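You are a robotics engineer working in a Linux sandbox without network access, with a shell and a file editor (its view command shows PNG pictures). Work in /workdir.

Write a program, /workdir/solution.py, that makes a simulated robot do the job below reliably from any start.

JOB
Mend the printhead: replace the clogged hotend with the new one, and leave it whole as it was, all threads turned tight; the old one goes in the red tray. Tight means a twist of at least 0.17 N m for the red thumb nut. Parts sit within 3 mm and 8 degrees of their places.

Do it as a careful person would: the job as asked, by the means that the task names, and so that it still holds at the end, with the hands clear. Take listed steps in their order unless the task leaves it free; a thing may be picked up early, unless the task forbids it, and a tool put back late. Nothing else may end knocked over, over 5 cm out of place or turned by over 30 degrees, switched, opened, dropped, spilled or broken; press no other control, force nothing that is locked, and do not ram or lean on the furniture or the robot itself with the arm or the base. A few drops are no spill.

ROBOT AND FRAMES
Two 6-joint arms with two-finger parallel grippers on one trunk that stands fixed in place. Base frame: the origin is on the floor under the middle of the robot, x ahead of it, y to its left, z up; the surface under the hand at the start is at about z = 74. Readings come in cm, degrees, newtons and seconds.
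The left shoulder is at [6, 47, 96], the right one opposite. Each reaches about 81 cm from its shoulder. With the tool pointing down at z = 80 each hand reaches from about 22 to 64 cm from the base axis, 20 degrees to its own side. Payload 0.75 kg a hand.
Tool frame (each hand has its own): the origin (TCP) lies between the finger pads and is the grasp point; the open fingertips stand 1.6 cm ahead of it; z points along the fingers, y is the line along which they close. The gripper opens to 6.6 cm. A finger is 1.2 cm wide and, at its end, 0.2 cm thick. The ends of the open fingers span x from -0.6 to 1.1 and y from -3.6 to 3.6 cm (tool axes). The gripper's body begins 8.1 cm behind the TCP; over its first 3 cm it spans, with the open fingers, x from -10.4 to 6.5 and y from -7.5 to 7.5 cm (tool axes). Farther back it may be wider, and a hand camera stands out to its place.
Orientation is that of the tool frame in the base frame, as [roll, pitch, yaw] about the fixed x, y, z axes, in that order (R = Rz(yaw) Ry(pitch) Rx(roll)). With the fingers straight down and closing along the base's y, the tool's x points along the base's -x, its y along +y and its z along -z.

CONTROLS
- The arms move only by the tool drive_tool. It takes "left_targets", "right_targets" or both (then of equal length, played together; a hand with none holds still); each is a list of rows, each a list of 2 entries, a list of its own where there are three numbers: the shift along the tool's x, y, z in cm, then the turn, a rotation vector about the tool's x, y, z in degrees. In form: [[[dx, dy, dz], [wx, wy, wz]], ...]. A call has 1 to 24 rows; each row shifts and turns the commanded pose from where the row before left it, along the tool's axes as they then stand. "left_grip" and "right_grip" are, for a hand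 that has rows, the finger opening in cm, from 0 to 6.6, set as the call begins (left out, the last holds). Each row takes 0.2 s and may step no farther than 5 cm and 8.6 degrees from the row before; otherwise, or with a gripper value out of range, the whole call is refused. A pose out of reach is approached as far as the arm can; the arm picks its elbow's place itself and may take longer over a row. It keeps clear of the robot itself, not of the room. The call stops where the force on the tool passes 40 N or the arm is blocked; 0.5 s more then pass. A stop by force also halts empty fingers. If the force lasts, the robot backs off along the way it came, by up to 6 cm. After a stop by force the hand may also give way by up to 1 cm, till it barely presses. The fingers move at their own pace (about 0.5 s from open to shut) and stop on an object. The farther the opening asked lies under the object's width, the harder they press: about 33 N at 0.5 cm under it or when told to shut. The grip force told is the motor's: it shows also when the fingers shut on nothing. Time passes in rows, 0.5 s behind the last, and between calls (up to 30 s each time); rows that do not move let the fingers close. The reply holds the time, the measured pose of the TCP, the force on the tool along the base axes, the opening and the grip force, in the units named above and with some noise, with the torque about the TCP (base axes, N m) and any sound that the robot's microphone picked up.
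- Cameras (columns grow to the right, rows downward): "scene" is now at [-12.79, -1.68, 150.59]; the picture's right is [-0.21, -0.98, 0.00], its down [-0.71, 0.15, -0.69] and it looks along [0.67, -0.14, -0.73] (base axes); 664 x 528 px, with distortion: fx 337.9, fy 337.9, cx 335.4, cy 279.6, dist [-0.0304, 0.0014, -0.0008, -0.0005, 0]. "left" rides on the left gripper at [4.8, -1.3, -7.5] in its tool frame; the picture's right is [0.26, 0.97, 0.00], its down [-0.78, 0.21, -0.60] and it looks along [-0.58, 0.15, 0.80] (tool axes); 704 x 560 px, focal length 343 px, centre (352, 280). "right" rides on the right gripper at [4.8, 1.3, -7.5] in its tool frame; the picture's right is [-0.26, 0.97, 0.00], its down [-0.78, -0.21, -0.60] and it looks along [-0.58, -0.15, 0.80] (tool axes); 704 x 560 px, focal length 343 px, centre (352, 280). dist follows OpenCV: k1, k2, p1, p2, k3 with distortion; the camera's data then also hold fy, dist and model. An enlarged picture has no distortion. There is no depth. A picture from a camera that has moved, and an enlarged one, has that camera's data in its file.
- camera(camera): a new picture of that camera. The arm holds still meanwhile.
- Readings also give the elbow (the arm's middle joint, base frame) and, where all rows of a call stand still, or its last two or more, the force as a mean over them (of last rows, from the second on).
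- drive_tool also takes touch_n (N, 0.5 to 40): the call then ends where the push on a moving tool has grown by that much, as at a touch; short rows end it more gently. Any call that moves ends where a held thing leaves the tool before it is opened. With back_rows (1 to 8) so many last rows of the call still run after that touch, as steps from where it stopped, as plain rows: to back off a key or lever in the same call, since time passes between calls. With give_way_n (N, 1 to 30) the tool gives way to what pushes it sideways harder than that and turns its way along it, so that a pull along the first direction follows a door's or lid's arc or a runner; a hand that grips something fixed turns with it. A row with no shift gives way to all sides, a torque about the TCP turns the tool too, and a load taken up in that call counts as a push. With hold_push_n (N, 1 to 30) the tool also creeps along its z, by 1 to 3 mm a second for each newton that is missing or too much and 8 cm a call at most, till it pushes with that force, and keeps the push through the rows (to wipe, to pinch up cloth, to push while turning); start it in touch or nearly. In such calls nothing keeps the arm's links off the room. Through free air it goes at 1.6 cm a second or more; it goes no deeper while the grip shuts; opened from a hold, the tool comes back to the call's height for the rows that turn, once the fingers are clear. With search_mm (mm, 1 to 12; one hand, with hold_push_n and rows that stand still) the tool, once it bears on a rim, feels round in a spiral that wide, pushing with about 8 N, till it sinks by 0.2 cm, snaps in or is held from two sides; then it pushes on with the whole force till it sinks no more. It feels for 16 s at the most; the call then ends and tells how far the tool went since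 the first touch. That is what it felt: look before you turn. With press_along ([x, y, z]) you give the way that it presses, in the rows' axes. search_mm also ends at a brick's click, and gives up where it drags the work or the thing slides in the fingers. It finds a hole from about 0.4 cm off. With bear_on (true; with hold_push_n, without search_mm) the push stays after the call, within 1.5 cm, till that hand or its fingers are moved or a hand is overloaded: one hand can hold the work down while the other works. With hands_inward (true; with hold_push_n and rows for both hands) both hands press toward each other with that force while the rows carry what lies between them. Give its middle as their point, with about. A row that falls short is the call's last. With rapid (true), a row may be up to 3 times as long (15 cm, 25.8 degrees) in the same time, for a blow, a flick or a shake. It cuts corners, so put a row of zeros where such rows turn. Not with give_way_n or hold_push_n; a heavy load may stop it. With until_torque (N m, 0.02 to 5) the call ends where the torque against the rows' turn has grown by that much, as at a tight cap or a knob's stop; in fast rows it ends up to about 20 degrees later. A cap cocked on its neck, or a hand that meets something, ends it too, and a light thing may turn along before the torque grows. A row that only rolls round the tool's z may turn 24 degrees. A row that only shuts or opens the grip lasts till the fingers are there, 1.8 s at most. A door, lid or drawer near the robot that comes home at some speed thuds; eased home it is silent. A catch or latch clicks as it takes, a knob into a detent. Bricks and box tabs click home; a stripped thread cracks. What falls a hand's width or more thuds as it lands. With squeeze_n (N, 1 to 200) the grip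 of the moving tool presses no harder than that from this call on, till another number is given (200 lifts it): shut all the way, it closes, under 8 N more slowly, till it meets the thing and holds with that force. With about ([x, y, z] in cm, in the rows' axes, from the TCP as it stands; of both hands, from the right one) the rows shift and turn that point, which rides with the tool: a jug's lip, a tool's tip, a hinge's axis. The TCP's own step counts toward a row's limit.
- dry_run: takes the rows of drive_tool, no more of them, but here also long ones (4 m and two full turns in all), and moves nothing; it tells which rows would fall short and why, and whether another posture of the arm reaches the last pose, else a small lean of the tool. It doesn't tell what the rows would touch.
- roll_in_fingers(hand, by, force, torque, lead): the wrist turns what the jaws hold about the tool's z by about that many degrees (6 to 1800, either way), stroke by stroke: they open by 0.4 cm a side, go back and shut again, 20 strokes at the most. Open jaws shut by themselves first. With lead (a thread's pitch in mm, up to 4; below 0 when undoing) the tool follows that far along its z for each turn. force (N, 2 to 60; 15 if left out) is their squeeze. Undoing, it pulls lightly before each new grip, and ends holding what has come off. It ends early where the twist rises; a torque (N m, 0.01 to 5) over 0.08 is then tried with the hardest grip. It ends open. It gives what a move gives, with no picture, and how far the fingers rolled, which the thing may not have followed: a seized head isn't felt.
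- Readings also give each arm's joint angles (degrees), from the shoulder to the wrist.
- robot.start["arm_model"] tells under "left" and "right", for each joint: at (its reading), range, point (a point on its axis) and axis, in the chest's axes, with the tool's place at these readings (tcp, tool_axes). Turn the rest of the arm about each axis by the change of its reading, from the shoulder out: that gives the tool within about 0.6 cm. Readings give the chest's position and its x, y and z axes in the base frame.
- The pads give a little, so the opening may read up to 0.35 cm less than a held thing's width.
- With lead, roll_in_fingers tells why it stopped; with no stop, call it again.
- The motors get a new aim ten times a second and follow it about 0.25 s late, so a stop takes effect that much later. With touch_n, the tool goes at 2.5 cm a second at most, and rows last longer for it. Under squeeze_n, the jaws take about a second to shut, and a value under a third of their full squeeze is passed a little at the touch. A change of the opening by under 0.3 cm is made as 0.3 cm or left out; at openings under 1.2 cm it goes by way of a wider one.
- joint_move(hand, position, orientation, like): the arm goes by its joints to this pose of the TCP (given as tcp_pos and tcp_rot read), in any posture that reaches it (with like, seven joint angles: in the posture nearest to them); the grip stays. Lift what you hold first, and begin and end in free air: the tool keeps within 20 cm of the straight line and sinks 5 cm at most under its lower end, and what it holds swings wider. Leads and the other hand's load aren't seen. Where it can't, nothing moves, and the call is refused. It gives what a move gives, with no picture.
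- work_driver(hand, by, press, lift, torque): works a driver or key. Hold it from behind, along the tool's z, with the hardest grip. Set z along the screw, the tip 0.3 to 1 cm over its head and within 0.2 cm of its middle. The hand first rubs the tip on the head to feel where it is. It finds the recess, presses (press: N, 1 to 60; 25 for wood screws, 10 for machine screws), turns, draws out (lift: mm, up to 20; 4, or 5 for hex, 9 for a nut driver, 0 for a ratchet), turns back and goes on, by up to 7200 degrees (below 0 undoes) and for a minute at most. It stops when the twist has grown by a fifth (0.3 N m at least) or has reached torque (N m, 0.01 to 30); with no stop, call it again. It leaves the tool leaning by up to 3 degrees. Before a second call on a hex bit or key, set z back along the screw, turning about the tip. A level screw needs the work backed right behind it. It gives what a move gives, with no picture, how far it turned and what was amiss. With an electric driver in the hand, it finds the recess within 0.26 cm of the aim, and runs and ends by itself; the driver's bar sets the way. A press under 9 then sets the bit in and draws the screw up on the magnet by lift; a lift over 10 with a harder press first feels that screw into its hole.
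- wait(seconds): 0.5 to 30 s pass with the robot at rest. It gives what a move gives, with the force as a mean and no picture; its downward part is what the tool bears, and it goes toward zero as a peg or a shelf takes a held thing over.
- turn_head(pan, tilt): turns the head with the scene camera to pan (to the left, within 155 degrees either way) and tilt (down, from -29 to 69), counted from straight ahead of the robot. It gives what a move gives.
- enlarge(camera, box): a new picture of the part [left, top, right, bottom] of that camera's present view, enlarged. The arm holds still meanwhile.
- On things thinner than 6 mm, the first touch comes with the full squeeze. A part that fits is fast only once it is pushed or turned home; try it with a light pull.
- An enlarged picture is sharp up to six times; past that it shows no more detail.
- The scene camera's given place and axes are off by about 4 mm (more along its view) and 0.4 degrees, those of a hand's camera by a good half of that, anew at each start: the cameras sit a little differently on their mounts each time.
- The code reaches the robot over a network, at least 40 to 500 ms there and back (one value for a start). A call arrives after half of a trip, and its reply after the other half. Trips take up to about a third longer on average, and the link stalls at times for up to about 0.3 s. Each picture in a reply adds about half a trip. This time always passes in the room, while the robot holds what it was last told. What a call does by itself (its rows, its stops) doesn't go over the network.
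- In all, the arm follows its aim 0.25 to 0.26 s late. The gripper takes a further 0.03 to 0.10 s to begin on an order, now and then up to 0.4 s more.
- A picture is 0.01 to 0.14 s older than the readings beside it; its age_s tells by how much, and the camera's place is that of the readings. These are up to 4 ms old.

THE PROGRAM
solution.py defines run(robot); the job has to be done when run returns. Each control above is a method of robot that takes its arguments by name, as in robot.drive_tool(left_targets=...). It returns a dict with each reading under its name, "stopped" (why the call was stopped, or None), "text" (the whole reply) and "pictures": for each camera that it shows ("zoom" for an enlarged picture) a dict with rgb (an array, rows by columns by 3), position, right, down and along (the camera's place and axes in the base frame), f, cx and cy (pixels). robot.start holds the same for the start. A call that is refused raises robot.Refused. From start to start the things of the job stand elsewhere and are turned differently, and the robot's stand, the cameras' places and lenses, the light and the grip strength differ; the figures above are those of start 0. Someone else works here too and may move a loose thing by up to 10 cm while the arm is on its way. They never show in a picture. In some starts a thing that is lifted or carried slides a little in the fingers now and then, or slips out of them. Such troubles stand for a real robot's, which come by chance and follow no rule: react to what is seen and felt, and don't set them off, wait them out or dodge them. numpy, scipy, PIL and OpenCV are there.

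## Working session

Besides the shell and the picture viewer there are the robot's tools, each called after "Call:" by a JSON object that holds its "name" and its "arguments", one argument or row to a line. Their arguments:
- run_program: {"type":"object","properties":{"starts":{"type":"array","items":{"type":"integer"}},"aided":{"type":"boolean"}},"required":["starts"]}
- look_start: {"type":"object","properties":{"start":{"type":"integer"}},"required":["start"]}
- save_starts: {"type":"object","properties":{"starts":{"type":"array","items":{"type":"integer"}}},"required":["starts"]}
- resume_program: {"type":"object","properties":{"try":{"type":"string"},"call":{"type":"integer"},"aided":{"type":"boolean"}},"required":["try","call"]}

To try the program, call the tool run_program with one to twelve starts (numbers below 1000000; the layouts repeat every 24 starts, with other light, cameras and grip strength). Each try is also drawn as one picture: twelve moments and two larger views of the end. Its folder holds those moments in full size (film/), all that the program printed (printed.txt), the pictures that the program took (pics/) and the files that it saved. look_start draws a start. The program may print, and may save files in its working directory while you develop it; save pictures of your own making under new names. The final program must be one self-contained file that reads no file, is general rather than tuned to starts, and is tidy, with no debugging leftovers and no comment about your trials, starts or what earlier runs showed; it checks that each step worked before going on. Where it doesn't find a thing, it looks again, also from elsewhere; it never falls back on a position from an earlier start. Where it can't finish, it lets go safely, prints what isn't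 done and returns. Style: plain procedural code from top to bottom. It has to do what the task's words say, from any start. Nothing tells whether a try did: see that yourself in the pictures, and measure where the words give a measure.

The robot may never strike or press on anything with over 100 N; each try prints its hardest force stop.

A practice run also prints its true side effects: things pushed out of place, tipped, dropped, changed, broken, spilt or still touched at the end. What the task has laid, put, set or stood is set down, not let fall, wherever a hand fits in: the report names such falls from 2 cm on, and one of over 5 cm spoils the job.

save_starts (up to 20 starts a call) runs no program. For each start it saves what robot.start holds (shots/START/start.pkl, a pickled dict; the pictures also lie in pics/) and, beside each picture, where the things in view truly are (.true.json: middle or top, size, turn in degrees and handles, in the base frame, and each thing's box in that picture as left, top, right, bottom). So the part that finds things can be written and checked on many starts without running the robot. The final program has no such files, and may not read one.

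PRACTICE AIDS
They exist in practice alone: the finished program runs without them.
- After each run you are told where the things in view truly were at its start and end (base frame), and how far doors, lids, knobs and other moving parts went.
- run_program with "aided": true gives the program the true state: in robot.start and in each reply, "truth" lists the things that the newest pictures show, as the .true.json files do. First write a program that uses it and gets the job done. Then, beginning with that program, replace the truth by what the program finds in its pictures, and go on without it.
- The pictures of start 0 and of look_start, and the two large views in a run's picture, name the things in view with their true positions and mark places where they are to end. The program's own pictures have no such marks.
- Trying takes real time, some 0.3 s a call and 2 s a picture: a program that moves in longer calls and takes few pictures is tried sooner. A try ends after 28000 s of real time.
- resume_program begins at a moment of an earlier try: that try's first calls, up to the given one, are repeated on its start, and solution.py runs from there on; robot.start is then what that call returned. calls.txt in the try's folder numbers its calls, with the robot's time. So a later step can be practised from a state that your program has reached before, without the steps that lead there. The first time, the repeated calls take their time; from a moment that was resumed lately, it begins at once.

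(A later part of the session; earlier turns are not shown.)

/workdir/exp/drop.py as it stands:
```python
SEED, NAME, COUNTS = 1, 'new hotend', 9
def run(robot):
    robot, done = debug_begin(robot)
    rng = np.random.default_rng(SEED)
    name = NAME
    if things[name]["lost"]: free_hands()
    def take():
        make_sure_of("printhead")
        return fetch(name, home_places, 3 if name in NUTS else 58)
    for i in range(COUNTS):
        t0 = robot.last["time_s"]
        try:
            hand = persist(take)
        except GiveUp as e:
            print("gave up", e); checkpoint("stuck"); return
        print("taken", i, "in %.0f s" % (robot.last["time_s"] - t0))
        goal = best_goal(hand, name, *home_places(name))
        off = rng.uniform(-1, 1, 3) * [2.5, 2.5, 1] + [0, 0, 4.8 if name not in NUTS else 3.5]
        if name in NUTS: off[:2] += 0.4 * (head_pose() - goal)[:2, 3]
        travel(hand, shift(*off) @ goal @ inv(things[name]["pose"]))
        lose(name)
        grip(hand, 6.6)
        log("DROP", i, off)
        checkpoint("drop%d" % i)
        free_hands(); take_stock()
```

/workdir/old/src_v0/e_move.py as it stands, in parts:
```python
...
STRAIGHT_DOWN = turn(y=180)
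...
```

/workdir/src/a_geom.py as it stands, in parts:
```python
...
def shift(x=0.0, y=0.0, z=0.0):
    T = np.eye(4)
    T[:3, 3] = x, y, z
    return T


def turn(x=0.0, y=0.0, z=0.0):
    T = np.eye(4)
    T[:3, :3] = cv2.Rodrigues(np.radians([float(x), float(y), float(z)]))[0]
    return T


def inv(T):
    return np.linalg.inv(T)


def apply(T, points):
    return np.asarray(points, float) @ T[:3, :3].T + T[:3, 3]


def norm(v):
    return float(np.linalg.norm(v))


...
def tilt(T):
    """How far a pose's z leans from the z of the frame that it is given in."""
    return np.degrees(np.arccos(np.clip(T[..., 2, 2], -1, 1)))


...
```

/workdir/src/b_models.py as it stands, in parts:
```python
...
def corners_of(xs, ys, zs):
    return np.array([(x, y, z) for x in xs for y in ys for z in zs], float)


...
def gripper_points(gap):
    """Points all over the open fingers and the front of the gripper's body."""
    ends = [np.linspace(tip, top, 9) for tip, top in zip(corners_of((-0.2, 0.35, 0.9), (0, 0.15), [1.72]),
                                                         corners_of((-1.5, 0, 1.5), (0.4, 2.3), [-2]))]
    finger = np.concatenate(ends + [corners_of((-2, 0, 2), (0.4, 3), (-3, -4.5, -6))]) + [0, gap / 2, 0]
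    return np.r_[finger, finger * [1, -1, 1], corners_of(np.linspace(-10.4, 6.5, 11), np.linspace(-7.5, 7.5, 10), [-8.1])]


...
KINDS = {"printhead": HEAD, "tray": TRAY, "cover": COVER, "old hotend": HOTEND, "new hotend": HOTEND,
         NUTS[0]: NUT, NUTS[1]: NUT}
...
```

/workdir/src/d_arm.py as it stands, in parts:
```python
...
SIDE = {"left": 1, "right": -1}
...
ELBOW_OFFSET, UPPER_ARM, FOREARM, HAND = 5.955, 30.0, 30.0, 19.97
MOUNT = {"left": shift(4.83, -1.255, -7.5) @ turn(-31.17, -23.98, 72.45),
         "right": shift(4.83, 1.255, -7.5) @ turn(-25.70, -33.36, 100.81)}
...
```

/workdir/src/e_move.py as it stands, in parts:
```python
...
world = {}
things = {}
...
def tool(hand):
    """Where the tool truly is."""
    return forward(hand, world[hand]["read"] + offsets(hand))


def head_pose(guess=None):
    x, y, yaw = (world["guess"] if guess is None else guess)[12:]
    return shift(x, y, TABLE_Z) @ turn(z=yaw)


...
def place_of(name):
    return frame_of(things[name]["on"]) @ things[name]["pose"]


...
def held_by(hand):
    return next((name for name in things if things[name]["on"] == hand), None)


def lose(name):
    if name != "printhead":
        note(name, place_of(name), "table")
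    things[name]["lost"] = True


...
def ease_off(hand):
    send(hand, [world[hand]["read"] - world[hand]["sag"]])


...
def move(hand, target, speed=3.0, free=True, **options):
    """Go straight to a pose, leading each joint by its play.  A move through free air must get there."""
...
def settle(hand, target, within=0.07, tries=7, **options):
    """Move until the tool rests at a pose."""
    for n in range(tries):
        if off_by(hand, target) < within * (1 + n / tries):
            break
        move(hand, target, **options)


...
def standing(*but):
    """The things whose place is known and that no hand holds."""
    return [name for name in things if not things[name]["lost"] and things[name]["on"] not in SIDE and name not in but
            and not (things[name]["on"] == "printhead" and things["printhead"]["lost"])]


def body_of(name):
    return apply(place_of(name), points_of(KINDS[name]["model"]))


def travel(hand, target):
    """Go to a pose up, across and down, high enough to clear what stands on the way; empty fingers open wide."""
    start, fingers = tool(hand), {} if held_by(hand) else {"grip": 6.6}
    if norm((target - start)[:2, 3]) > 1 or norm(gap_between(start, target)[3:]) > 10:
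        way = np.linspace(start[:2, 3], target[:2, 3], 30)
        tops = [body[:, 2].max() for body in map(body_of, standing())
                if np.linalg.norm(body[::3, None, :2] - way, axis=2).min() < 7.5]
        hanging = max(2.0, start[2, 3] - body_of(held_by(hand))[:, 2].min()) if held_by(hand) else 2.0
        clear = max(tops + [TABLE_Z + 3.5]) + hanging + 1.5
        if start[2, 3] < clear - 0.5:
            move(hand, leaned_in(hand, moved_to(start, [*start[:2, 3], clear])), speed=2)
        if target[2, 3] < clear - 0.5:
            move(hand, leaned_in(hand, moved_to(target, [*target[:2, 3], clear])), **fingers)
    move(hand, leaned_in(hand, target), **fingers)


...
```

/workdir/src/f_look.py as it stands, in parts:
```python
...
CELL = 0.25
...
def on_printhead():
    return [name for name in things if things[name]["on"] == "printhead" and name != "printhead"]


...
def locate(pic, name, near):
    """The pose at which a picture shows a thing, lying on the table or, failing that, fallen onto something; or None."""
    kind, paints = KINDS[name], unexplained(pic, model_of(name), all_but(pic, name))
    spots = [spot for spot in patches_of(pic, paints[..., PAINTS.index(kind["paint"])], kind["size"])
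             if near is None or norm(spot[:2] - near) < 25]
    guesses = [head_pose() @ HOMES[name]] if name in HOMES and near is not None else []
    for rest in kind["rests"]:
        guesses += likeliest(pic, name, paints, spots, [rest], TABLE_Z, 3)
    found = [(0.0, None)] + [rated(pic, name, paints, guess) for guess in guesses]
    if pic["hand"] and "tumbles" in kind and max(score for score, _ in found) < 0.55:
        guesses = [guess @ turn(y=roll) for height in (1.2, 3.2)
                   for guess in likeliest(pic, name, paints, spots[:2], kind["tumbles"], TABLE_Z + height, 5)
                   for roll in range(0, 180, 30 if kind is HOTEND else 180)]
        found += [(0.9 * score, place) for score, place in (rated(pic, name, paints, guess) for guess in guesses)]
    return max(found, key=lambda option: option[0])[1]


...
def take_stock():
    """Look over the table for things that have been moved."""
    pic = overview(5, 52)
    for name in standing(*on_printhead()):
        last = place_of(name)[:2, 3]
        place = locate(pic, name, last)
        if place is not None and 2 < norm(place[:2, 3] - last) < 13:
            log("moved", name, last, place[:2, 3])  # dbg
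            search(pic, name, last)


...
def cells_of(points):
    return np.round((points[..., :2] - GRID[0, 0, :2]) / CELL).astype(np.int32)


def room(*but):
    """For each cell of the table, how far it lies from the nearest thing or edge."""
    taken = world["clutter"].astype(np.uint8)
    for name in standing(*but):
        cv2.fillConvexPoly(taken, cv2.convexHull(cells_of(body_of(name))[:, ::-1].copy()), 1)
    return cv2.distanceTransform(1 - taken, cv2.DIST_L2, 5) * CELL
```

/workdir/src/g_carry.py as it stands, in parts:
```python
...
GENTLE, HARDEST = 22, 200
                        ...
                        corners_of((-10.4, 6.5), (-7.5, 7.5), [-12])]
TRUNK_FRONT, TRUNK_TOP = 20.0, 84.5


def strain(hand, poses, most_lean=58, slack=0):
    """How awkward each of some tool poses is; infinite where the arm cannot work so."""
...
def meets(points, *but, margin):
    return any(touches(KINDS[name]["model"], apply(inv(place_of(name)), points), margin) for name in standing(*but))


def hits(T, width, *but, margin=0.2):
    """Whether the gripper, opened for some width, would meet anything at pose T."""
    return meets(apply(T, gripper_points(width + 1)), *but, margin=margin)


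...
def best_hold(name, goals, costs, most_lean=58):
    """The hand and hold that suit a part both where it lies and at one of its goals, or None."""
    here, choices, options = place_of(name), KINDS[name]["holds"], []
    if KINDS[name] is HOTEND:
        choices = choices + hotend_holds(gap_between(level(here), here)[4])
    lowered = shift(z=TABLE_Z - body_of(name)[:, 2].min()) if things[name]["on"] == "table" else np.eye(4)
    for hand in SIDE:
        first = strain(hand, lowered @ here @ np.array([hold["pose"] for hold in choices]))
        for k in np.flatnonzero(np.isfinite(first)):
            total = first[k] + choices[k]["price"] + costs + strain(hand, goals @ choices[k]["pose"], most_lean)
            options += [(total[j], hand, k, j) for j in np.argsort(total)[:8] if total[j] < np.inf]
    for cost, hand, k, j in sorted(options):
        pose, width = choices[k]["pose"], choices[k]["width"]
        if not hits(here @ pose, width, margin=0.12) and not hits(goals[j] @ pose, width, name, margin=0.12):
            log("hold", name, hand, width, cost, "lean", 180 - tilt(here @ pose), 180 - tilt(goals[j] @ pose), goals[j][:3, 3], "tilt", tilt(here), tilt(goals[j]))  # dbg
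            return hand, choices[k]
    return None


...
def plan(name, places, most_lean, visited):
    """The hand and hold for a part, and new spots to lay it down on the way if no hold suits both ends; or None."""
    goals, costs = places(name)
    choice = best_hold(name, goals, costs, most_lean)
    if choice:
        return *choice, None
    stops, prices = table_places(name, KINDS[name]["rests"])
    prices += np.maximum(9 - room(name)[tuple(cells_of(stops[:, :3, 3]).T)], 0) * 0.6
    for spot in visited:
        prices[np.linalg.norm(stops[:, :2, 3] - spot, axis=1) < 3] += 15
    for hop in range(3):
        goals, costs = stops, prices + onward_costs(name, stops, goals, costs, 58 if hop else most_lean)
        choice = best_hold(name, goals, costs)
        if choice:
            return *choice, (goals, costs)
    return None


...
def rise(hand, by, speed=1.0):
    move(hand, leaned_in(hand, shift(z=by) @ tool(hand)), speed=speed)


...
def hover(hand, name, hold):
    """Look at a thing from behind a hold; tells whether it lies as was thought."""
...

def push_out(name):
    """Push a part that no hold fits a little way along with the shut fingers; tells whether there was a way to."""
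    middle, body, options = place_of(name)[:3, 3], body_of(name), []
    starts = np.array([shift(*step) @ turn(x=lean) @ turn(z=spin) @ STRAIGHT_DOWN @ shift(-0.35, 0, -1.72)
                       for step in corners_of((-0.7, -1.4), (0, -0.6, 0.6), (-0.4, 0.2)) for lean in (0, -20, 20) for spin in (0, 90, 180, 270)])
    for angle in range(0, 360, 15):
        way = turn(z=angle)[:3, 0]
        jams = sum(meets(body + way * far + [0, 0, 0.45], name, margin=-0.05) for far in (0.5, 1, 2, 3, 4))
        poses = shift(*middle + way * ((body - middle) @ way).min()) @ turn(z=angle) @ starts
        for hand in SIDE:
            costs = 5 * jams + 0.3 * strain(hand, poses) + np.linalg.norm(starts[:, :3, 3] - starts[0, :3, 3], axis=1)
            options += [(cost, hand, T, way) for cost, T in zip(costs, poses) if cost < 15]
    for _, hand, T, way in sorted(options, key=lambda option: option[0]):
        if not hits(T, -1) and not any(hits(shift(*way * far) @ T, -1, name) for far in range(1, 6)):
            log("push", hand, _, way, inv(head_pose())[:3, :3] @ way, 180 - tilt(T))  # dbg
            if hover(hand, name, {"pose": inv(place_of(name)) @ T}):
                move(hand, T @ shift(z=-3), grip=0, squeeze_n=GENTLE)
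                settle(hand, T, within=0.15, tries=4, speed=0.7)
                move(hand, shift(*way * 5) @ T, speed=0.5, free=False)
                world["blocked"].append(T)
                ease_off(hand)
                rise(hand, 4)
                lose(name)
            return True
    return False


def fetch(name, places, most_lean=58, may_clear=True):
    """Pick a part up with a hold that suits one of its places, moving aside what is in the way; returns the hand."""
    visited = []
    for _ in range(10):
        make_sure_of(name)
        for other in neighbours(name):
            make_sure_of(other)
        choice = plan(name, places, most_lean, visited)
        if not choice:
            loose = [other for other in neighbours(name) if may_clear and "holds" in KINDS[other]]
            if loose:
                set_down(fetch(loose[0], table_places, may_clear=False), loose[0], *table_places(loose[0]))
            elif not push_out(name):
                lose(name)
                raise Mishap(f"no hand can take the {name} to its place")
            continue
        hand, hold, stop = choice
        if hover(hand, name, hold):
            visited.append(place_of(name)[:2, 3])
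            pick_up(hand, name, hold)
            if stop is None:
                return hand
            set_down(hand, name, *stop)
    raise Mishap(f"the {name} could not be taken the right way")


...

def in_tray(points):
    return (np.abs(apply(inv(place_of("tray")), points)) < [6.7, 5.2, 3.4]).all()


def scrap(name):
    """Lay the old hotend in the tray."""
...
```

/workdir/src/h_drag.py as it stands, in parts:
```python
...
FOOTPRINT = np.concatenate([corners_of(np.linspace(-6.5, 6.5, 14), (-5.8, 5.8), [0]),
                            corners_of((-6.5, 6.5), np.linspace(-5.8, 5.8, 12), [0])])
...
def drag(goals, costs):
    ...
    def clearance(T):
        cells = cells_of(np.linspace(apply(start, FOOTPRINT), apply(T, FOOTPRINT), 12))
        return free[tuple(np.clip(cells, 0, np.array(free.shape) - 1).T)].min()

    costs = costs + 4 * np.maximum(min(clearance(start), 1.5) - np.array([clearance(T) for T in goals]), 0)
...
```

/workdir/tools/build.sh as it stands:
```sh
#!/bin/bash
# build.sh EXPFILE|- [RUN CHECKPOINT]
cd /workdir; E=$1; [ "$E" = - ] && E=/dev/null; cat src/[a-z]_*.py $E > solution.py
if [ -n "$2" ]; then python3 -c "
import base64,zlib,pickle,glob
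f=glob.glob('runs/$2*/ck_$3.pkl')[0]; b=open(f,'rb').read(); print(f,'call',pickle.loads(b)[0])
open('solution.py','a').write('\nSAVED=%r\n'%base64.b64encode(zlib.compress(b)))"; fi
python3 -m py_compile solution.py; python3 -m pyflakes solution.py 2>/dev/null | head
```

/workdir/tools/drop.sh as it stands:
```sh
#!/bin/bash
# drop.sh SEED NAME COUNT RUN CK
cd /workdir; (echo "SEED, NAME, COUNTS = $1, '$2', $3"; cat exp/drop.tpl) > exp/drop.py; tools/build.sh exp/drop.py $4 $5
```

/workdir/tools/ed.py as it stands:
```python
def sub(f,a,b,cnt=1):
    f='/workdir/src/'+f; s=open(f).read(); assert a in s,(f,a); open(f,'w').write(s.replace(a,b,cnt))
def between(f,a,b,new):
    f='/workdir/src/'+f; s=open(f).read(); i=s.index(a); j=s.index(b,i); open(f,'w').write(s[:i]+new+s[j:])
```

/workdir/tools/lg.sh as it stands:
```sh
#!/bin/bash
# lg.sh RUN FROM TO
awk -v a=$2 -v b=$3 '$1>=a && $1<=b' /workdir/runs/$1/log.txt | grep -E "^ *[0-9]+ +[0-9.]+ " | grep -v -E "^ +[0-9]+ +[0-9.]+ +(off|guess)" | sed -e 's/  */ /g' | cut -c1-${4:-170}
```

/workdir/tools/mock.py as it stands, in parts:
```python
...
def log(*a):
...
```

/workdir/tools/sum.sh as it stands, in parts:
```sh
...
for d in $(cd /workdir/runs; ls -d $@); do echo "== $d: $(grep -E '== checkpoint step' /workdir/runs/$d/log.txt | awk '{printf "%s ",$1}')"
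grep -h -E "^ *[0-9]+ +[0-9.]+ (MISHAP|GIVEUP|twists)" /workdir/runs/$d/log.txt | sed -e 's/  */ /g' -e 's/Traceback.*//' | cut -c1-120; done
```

```bash
cd /workdir && cp -r src old/src_031 && python3 - <<'E'
exec(open('tools/ed.py').read())
sub('f_look.py','''    for name in standing(*on_printhead()):
        last = place_of(name)[:2, 3]
        place = locate(pic, name, last)
        if place is not None and 2 < norm(place[:2, 3] - last) < 13:
''','''    for name in standing(*on_printhead()):
        if any(things[twin]["lost"] and KINDS[twin] is KINDS[name] for twin in things):
            continue
        last = place_of(name)[:2, 3]
        place = locate(pic, name, last)
        if place is not None and 2 < norm(place[:2, 3] - last) < 13:
''')
sub('f_look.py','''             if near is None or norm(spot[:2] - near) < 25]
''','''             if (near is None or norm(spot[:2] - near) < 25) and not (name == "new hotend" and in_tray(spot))]
''')
sub('g_carry.py','''def in_tray(points):
    return (np.abs(apply(inv(place_of("tray")), points)) < [6.7, 5.2, 3.4]).all()


''','')
sub('e_move.py','''def travel(hand, target):''','''def in_tray(points):
    return (np.abs(apply(inv(place_of("tray")), points)) < [6.7, 5.2, 3.4]).all()


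def travel(hand, target):''')
sub('e_move.py','''    start, fingers = tool(hand), {} if held_by(hand) else {"grip": 6.6}
''','''    start, fingers = tool(hand), {} if held_by(hand) else {"grip": 6.6}
    while fingers and (apply(target, gripper_points(6.6))[:, [0, 2]] < [TRUNK_FRONT, TRUNK_TOP]).all(1).any():
        target = shift(0.5, 0, 0.5) @ target
''')
sub('g_carry.py','TRUNK_FRONT, TRUNK_TOP = 20.0, 84.5\n','')
sub('d_arm.py','MOUNT = {','TRUNK_FRONT, TRUNK_TOP = 20.0, 84.5\nMOUNT = {')
sub('f_look.py','''def room(*but):
    """For each cell of the table, how far it lies from the nearest thing or edge."""
    taken = world["clutter"].astype(np.uint8)
    for name in standing(*but):
        cv2.fillConvexPoly(taken, cv2.convexHull(cells_of(body_of(name))[:, ::-1].copy()), 1)
    return cv2.distanceTransform(1 - taken, cv2.DIST_L2, 5) * CELL
''','''def room(*but):
    """For each cell of the table, how far it lies from the nearest thing or edge."""
    taken = world["clutter"].astype(np.uint8)
    for name in standing(*but):
        cv2.fillConvexPoly(taken, cv2.convexHull(cells_of(body_of(name))[:, ::-1].copy()), 1)
    return cv2.distanceTransform(1 - taken, cv2.DIST_L2, 5) * CELL


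def look_up(cells, points):
    """What a map of the table holds at some points."""
    return cells[tuple(np.clip(cells_of(points), 0, np.array(cells.shape) - 1).T)]
''')
sub('h_drag.py','''        cells = cells_of(np.linspace(apply(start, FOOTPRINT), apply(T, FOOTPRINT), 12))
        return free[tuple(np.clip(cells, 0, np.array(free.shape) - 1).T)].min()
''','''        return look_up(free, np.linspace(apply(start, FOOTPRINT), apply(T, FOOTPRINT), 12)).min()
''')
sub('g_carry.py','room(name)[tuple(cells_of(stops[:, :3, 3]).T)]','look_up(room(name), stops[:, :3, 3])')
between('g_carry.py','def push_out(name):','def fetch(','''def push_out(name):
    """Push a part that no hold fits into the open with the shut fingers; tells whether there was a way to."""
    middle, body, free, options = place_of(name)[:3, 3], body_of(name), room(name), []
    starts = np.array([shift(*step) @ turn(x=lean) @ turn(z=spin) @ STRAIGHT_DOWN @ shift(-0.35, 0, -1.72)
                       for step in corners_of((-0.7, -1.4), (0, -0.6, 0.6), (-0.4, 0.2))
                       for lean in (0, -20, 20) for spin in (0, 90, 180, 270)])
    for angle in range(0, 360, 15):
        way = turn(z=angle)[:3, 0]
        rooms = np.minimum(look_up(free, middle + np.outer(range(3, 12), way)), 4.5)
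        far = 4 + rooms.argmax()
        jams = sum(meets(body + way * step + [0, 0, 0.45], name, margin=-0.05) for step in (0.5, *range(1, far)))
        poses = shift(*middle + way * ((body - middle) @ way).min()) @ turn(z=angle) @ starts
        for hand in SIDE:
            costs = (5 * jams + 0.3 * far + 4.5 - rooms.max() + np.linalg.norm(starts[:, :3, 3] - starts[0, :3, 3], axis=1)
                     + 0.3 * (strain(hand, poses) + strain(hand, shift(*way * far) @ poses, slack=2)))
            options += [(cost, hand, T, way * far) for cost, T in zip(costs, poses) if cost < 25]
    for _, hand, T, push in sorted(options, key=lambda option: option[0]):
        if not hits(T, -1) and not any(hits(shift(*step) @ T, -1, name) for step in np.linspace(0, push, 12)):
            log("push", hand, _, push, inv(head_pose())[:3, :3] @ push, 180 - tilt(T))  # dbg
            if hover(hand, name, {"pose": inv(place_of(name)) @ T}):
                move(hand, T @ shift(z=-3), grip=0, squeeze_n=GENTLE)
                settle(hand, T @ shift(z=-2), within=0.15, tries=4)
                for target in (T, shift(*push) @ T):
                    move(hand, target, speed=0.5, free=False)
                world["blocked"].append(T)
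                ease_off(hand)
                rise(hand, 4)
                lose(name)
            return True
    return False


''')
sub('g_carry.py','''    for cost, hand, k, j in sorted(options):''','''    for _, hand, k, j in sorted(options):''')
sub('g_carry.py','log("hold", name, hand, width, cost,','log("hold", name, hand, width, _,')
E
tools/build.sh - && python3 tools/mock.py 0 4 15 2>&1 | cut -c1-250; grep -c "" runs/028_start32/calls.txt; grep "== checkpoint" runs/028_start32/log.txt; grep -E "MISHAP" runs/028_start32/log.txt runs/028_start24/log.txt runs/028_start34/log.txt runs/028_start46/log.txt | cut -c1-150
```

```text
layout 0     drag left 3.00 lean 8.00 by [-9.  1.  0.] clear 2.80 1.75 4.73
    drag left 3.00 lean 8.00 by [ 9. -1.  0.] clear 1.75 1.75 0.21
The printhead is mended.
   sim 412 s, 223 calls, cpu 2.0 left over [0. 0.] cov:l0/0 old:l32/32 new:l0/0 cov:l0/0 fir:l0/0 sec:l0/0
layout 4     drag right 3.00 lean 0.00 by [-3. -1.  0.] clear 3.25 3.25 1.71
    drag right 3.00 lean 0.00 by [3. 1. 0.] clear 4.74 3.25 0.13
The printhead is mended.
   sim 442 s, 232 calls, cpu 1.9 left over [0. 0.] cov:r0/0 old:r0/0 new:l9/9 cov:r0/0 fir:l0/0 sec:r0/0
layout 15 The printhead is mended.
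   sim 393 s, 207 calls, cpu 1.7 left over [0. 0.] cov:l0/0 old:r0/0 new:l0/0 cov:l0/0 fir:l0/0 sec:l0/0
447
  13   21.1 == checkpoint step1 cpu 3 get the right hand ready
  22   39.0 == checkpoint step2 cpu 5 get the left hand ready
  26   45.5 == checkpoint step3 cpu 7 find the things
  74  142.1 == checkpoint off first nut cpu 9 
  85  156.7 == checkpoint step4 cpu 10 take off the first nut
 134  255.1 == checkpoint off second nut cpu 12 
 144  268.3 == checkpoint step5 cpu 12 take off the second nut
 168  304.6 == checkpoint step6 cpu 13 take off the cover
 196  341.9 == checkpoint step7 cpu 15 put the old hotend in the tray
 214  371.4 == checkpoint over new hotend cpu 18 
 226  386.2 == checkpoint step8 cpu 20 fit the new hotend
 244  412.8 == checkpoint over cover cpu 20 
 268  437.6 == checkpoint step9 cpu 21 fit the cover
 291  466.0 == checkpoint over first nut cpu 22 
 365  580.5 == checkpoint step10 cpu 24 tighten the first nut
 390  614.7 == checkpoint over second nut cpu 26 
 439  710.3 == checkpoint step11 cpu 28 tighten the second nut
 439  710.3 == checkpoint step12 cpu 28 put the printhead back
 447  718.7 == checkpoint step13 cpu 30 check the tray
runs/028_start24/log.txt: 206  329.7 MISHAP the old hotend cannot be put in place as it is held Traceback (most recent call last):
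runs/028_start34/log.txt: 412  598.4 MISHAP the second nut is not where it was Traceback (most recent call last):
```

```bash
cd /workdir && tools/drop.sh 1 cover 7 028_start32 step8
```

```text
runs/028_start32/ck_step8.pkl call 226
```

Call:
{"name": "resume_program", "arguments": {
  "try": "028_start32",
  "call": 226,
  "aided": true
}}

```text
start 32: the program crashed; ended at 1062 s after 374 calls; force stops 0; side effects: none; picture: runs/032_start32/film.png
truly, at the start (base frame, cm): printhead middle [35.0, -2.0, 77.1], turned -66.0 degrees; new hotend middle [37.5, 22.5, 75.7], turned -29.0 degrees; fan cover middle [34.9, -2.1, 78.1], turned -66.0 degrees; red thumb nut middle [35.0, 1.4, 80.6], turned -66.0 degrees; red thumb nut middle [37.5, -4.3, 80.6], turned -66.0 degrees; clogged hotend middle [34.1, -2.4, 77.4], turned -66.0 degrees; red tray top [45.3, -22.8, 74.4], turned -105.0 degrees; red tray middle [45.3, -22.8, 75.2], turned -105.0 degrees; spares board middle [34.9, 26.9, 75.1], turned -95.0 degrees; orange t-shirt middle [61.1, -57.2, 77.6], its own corners (two of the hem, then the upper outer ends) [[61.6, -65.1, 74.5], [60.7, -57.9, 74.5], [70.9, -52.2, 74.5], [53.4, -62.7, 74.5]], the middle of its top edge [63.4, -48.8, 74.9], 21% lying open; laundry bin middle [62.0, -57.5, 78.2], turned 0.0 degrees
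truly, at the end (base frame, cm): printhead middle [35.0, -2.0, 77.1], turned -66.0 degrees; new hotend middle [34.2, -2.6, 77.4], turned -63.0 degrees; fan cover middle [58.1, -27.3, 76.3], turned 22.0 degrees; red thumb nut middle [44.1, 5.5, 75.1], turned -39.0 degrees; red thumb nut middle [38.5, -21.3, 75.1], turned -4.0 degrees; clogged hotend middle [45.1, -22.4, 75.5], turned -90.0 degrees; red tray top [45.3, -22.8, 74.4], turned -105.0 degrees; red tray middle [45.3, -22.8, 75.2], turned -105.0 degrees; orange t-shirt middle [61.2, -56.8, 77.6], its own corners (two of the hem, then the upper outer ends) [[61.5, -64.7, 74.5], [60.8, -57.4, 74.5], [71.1, -52.0, 74.5], [53.4, -62.1, 74.5]], the middle of its top edge [63.6, -48.4, 74.9], 20% lying open; laundry bin middle [62.1, -57.1, 78.2], turned -1.0 degrees; spares board middle [34.9, 26.9, 75.1], turned -95.0 degrees; printhead leaflet middle [74.5, 7.6, 87.3], turned -88.0 degrees
taken 0 in 20 s
taken 1 in 141 s
taken 2 in 50 s
taken 3 in 65 s
taken 4 in 71 s
Trying again: the left arm was stopped: out of reach.
taken 5 in 84 s
Trying again: no hand can take the second nut to its place.
taken 6 in 135 s
Traceback (most recent call last):
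  File "solution.py", line 1883, in run
    travel(hand, shift(*off) @ goal @ inv(things[name]["pose"]))
    ~~~~~~^^^^^^^^^^^^^^^^^^^^^^^^^^^^^^^^^^^^^^^^^^^^^^^^^^^^^^
  File "solution.py", line 653, in travel
    move(hand, leaned_in(hand, moved_to(start, [*start[:2, 3], clear])), speed=2)
    ~~~~^^^^^^^^^^^^^^^^^^^^^^^^^^^^^^^^^^^^^^^^^^^^^^^^^^^^^^^^^^^^^^^^^^^^^^^^^
  File "solution.py", line 576, in move
    send(hand, aims, **options)
    ~~~~^^^^^^^^^^^^^^^^^^^^^^^
  File "solution.py", line 527, in send
    raise Mishap(f"the {name} slipped out of the fingers")
<run_path>.Mishap: the cover slipped out of the fingers
```

```bash
cd /workdir && grep -E "^ *[0-9]+ +[0-9.]+ (MISHAP|DROP|push|hold|moved|set down)|out of reach" runs/032_start32/log.txt | sed -e 's/  */ /g' -e 's/Traceback.*//' | cut -c1-260
```

```text
 226 386.5 hold cover left 3.47 0.46 lean 0.24 0.00 [34.01 -2.4 78.4 ] tilt 0.24 0.00
 244 413.3 DROP 0 [0.06 2.25 4.09]
 257 432.3 push left 3.01 [-1.04 -3.86 0. ] [ 3.12 -2.5 0. ] 0.00
 272 467.8 hold cover left 3.47 61.60 lean 7.56 36.00 [36.5 28. 76.51] tilt 179.55 152.00
 292 503.3 set down at [ 0.05 -0.17 0.44]
 295 507.1 hold cover left 3.47 46.01 lean 50.76 47.00 [36.5 28. 76.74] tilt 152.75 55.00
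 315 538.7 set down at [ 0.35 -0.17 0.52]
 318 542.8 hold cover left 3.47 11.71 lean 32.26 24.00 [34.01 -2.4 78.4 ] tilt 56.25 0.00
 337 573.2 DROP 1 [ 2.24 -0.94 4.65]
 350 593.1 hold cover right 3.00 29.61 lean 41.03 42.00 [34.01 -2.4 78.4 ] tilt 82.90 0.00
 368 641.3 DROP 2 [ 1.64 -0.45 4.9 ]
 382 681.6 hold cover right 3.47 2.59 lean 10.01 16.00 [33.99 -2.46 78.4 ] tilt 26.01 0.00
 397 721.2 DROP 3 [-2.36 1.27 4.88]
 410 739.8 hold cover left 3.47 66.84 lean 48.17 56.00 [36.5 28. 75.49] tilt 179.80 76.00
 430 773.4 set down at [ 0.05 0.1 -0.07]
 433 776.3 hold cover left 3.47 24.01 lean 51.32 24.00 [33.72 -2.67 78.4 ] tilt 75.32 0.00
 453 811.9 DROP 4 [-0.85 1.44 4.41]
 466 830.5 hold cover left 3.47 66.60 lean 48.12 56.00 [36.5 28. 75.49] tilt 179.81 76.00
 486 863.8 set down at [ 0.14 -0.2 -0.36]
 489 866.6 hold cover left 3.47 24.09 lean 51.44 24.00 [33.72 -2.67 78.4 ] tilt 75.44 0.00
 491 874.2 l 39 {'left_grip': 6.6} pos [54.29 29.23 83.68] spin -17 F [3.4, -0.7, 0.1] Tz -0.01 gap 6.59 0N left hand out of reach, approached as far as the arm can: row 23 (row 23: joint 2 at its end (1 is at the shoulder); short by 0.3 cm and 3.0 degrees)
 491 874.2 MISHAP the left arm was stopped: out of reach 
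<run_path>.Mishap: the left arm was stopped: out of reach
 499 884.1 hold cover left 3.47 24.09 lean 51.44 24.00 [33.72 -2.67 78.4 ] tilt 75.44 0.00
 515 915.5 DROP 5 [-0.23 -1.83 4.61]
 528 934.0 MISHAP no hand can take the second nut to its place 
 536 967.2 hold cover right 3.47 53.84 lean 38.01 50.00 [ 56.5 -32. 77.54] tilt 179.98 92.00
 558 1007.6 set down at [ 0.44 -0.01 0.66]
 561 1010.5 hold cover right 3.47 17.63 lean 18.13 17.00 [ 56.5 -32. 76.74] tilt 90.12 55.00
 582 1039.9 set down at [ 0.04 -0.04 -0.18]
 585 1042.8 hold cover right 3.47 10.16 lean 29.02 24.00 [33.72 -2.67 78.4 ] tilt 53.02 0.00
```

View /workdir/runs/032_start32/film.png

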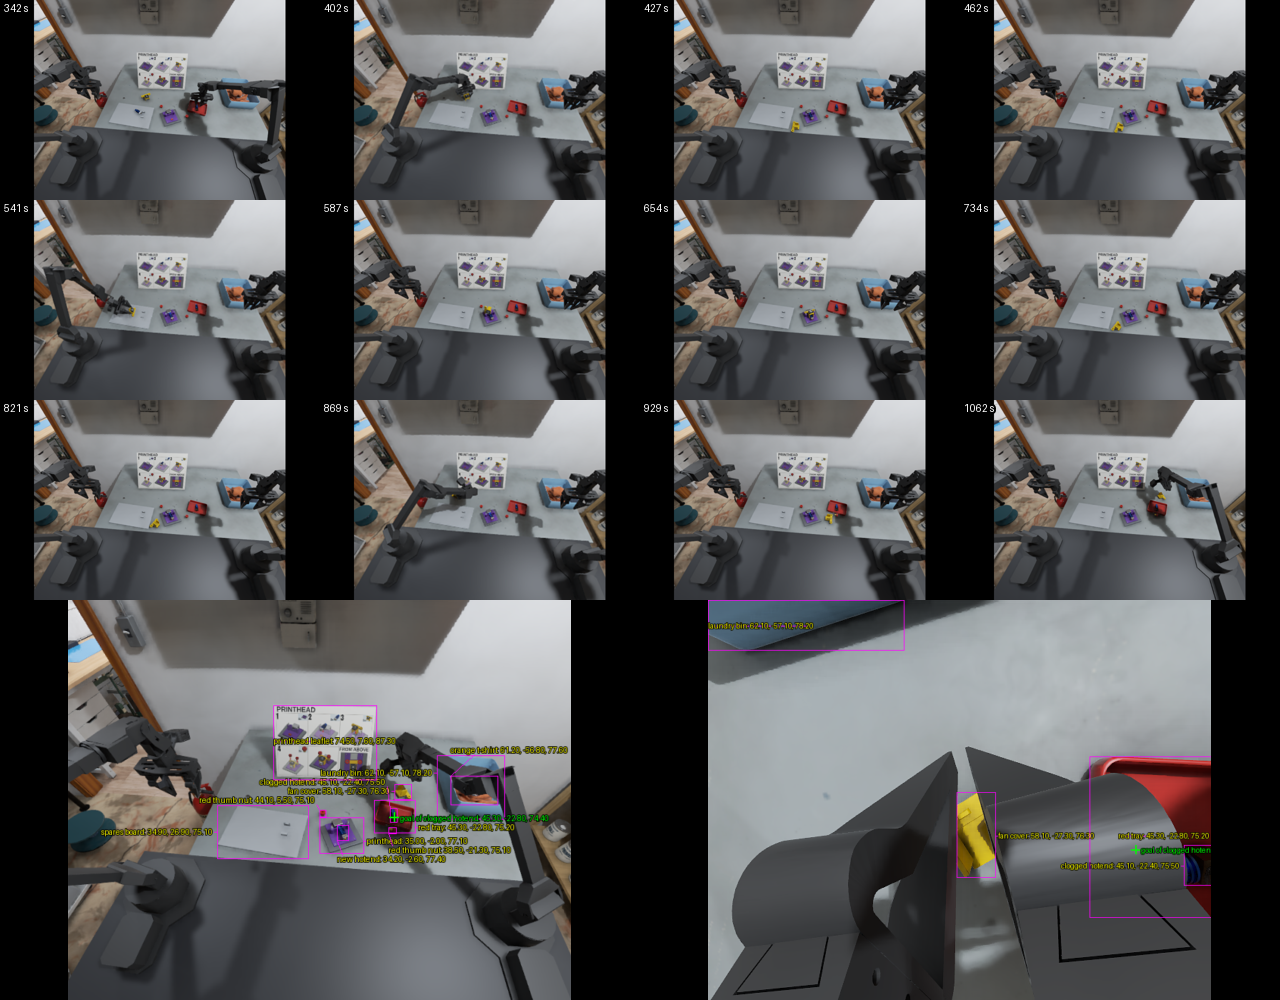

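```bash
cd /workdir && python3 - <<'E'
s=open('exp/drop.tpl').read()
s=s.replace('''        travel(hand, shift(*off) @ goal @ inv(things[name]["pose"]))
        lose(name)
''','''        try:
            travel(hand, shift(*off) @ goal @ inv(things[name]["pose"]))
            lose(name)
        except Mishap as e: print("harness", e)
''')
open('exp/drop.tpl','w').write(s)
E
tools/drop.sh 2 "first nut" 9 028_start32 step9
```

```text
runs/028_start32/ck_step9.pkl call 268
```

Call:
{"name": "resume_program", "arguments": {
  "try": "028_start32",
  "call": 268,
  "aided": true
}}

```text
start 32: the program ran to its end; ended at 557 s after 60 calls; force stops 0; side effects: head nut0 on the floor; picture: runs/033_start32/film.png
truly, at the start (base frame, cm): printhead middle [35.0, -2.0, 77.1], turned -66.0 degrees; new hotend middle [37.5, 22.5, 75.7], turned -29.0 degrees; fan cover middle [34.9, -2.1, 78.1], turned -66.0 degrees; red thumb nut middle [35.0, 1.4, 80.6], turned -66.0 degrees; red thumb nut middle [37.5, -4.3, 80.6], turned -66.0 degrees; clogged hotend middle [34.1, -2.4, 77.4], turned -66.0 degrees; red tray top [45.3, -22.8, 74.4], turned -105.0 degrees; red tray middle [45.3, -22.8, 75.2], turned -105.0 degrees; spares board middle [34.9, 26.9, 75.1], turned -95.0 degrees; orange t-shirt middle [61.1, -57.2, 77.6], its own corners (two of the hem, then the upper outer ends) [[61.6, -65.1, 74.5], [60.7, -57.9, 74.5], [70.9, -52.2, 74.5], [53.4, -62.7, 74.5]], the middle of its top edge [63.4, -48.8, 74.9], 21% lying open; laundry bin middle [62.0, -57.5, 78.2], turned 0.0 degrees
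truly, at the end (base frame, cm): printhead middle [35.0, -2.0, 77.1], turned -66.0 degrees; new hotend middle [34.1, -2.4, 77.4], turned -66.0 degrees; fan cover middle [34.8, -2.1, 78.1], turned -66.0 degrees; red thumb nut middle [36.4, -14.2, 75.1], turned -41.0 degrees; clogged hotend middle [45.1, -22.4, 75.5], turned -90.0 degrees; red tray top [45.3, -22.8, 74.4], turned -105.0 degrees; spares board middle [34.9, 26.9, 75.1], turned -95.0 degrees; red tray middle [45.3, -22.8, 75.2], turned -105.0 degrees; orange t-shirt middle [61.1, -57.2, 77.6], its own corners (two of the hem, then the upper outer ends) [[61.6, -65.1, 74.5], [60.7, -57.9, 74.5], [70.9, -52.2, 74.5], [53.4, -62.7, 74.5]], the middle of its top edge [63.4, -48.8, 74.9], 21% lying open
taken 0 in 18 s
gave up the first nut is nowhere to be seen
```

```bash
cd /workdir && grep -E "^ *[0-9]+ +[0-9.]+ MISHAP.*slipped out" runs/0[12]*/log.txt | sed -e 's/  */ /g' -e 's/Traceback.*//' | cut -c1-160; tools/lg.sh 033_start32 286 300 200; tools/lg.sh 032_start32 585 600 200
```

```text
runs/019_start0/log.txt: 462 757.1 MISHAP the first nut slipped out of the fingers 
runs/019_start8/log.txt: 209 309.2 MISHAP the new hotend slipped out of the fingers 
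runs/023_start29/log.txt: 284 425.0 MISHAP the cover slipped out of the fingers 
runs/025_start37/log.txt: 227 397.8 MISHAP the old hotend slipped out of the fingers 
runs/028_start47/log.txt: 180 302.3 MISHAP the old hotend slipped out of the fingers 
 286 462.1 l 1 pos [33.79 -1.32 89.35] spin -8 F [4.1, -7.2, -1.1] Tz 0.04 gap 6.59 0N 
 287 465.3 l 12 pos [ 27.59 42.1 102.24] spin 10 F [4.9, -0.6, 1.6] Tz 0.03 gap 6.59 0N 
 290 466.5 [p065]
 293 469.7 [p066]
 294 474.3 r 14 {'right_grip': 6.6} pos [27.61 -6.97 91.43] spin -0 F [-3.9, -8.1, -0.2] Tz -0.03 gap 6.55 0N 
 295 474.3 [p067]
 296 478.4 r 14 {'right_grip': 6.6} pos [37.78 -8.4 91.66] spin -85 F [-5.7, -8.7, -1.5] Tz -0.04 gap 6.55 0N 
 297 478.4 [p068]
 298 484.5 r 25 {'right_grip': 6.6} pos [27.45 3.82 91.87] spin 75 F [-5.8, -12.5, -2.1] Tz -0.06 gap 6.55 0N 
 299 485.5 r 25 {'right_grip': 6.6} pos [27.09 4.27 91.81] spin 82 F [-6.2, -11.9, -2.4] Tz -0.02 gap 6.55 0N 
 300 485.5 [p069]
 585 1042.8 [p124]
 585 1042.8 measure cover table 0.63 innov [ 0. -0.28 -0.06 1.93 -0.78 1.13] [ 56.54 -32.25 76.77]
 585 1042.8 hold cover right 3.47 10.16 lean 29.02 24.00 [33.72 -2.67 78.4 ] tilt 53.02 0.00
 586 1044.4 r 1 pos [ 56.46 -33.77 82.65] spin -93 F [-0.1, 0.3, -4.1] Tz -0.06 gap 4.52 0N 
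 587 1046.8 r 8 {'right_grip': 6.6} pos [ 56.49 -28.47 83.06] spin -63 F [-12.6, -7.0, 1.4] Tz 0.05 gap 6.59 0N 
 588 1046.8 [p125]
 588 1046.8 measure cover table 0.90 innov [-0.01 0.11 0.08 -2.73 -0.31 -0.38] [ 56.53 -32.12 76.73]
 589 1048.6 r 3 {'right_grip': 4.470000000000001} pos [ 56.59 -30.26 80.2 ] spin -61 F [-1.4, -1.0, 2.2] Tz -0.07 gap 4.49 0N 
 590 1048.6 [p126]
 590 1048.6 measure cover table 0.75 innov [ 0.01 -0.01 0.03 0.2 0. -0.05] [ 56.54 -32.1 76.76]
 591 1050.2 r 1 pos [ 56.45 -30.37 79.52] spin -60 F [14.5, 5.9, -3.7] Tz -0.03 gap 4.49 0N 
 592 1052.0 r 5 pos [ 56.44 -31.67 77.71] spin -59 F [3.2, 2.5, 1.3] Tz -0.08 gap 4.49 0N 
 593 1052.9 r 1 pos [ 56.42 -31.71 77.77] spin -59 F [-11.7, -6.1, 2.5] Tz 0.06 gap 4.49 0N 
 594 1053.9 r 1 pos [ 56.42 -31.46 77.74] spin -59 F [-9.1, -4.4, 3.0] Tz -0.08 gap 4.49 0N 
 595 1055.0 r 1 pos [ 56.58 -31.4 78.03] spin -60 F [-3.9, -1.5, 0.3] Tz 0.01 gap 4.49 0N 
 596 1056.6 r 1 {'squeeze_n': 22, 'right_grip': 0.0} pos [ 56.61 -31.39 78.02] spin -60 F [1.5, 0.8, 1.0] Tz -0.05 gap 3.43 20N 
 597 1058.0 r 3 pos [ 56.57 -31.39 78.87] spin -60 F [11.1, 5.3, -4.4] Tz 0.05 gap 3.43 19N 
 598 1059.8 r 5 pos [ 56.76 -31.25 81.35] spin -61 F [-0.4, -0.2, -4.2] Tz 0.10 gap 3.43 19N 
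 599 1059.8 [p127]
 599 1059.8 measure cover right 0.72 innov [ 0.1 -0.04 0.02 0.1 -0.34 0.35] [ 56.77 -31.97 80.22]
 600 1062.2 r 4 pos [ 57.02 -31.09 84.9 ] spin -63 F [-4.9, -2.6, 1.3] Tz -0.02 gap 0.59 0N stopped in row 4 (right hand): the held thing left the tool; the commanded pose is now the measured one stop
```

```bash
cd /workdir && tools/build.sh -
```

```text
(no output)
```

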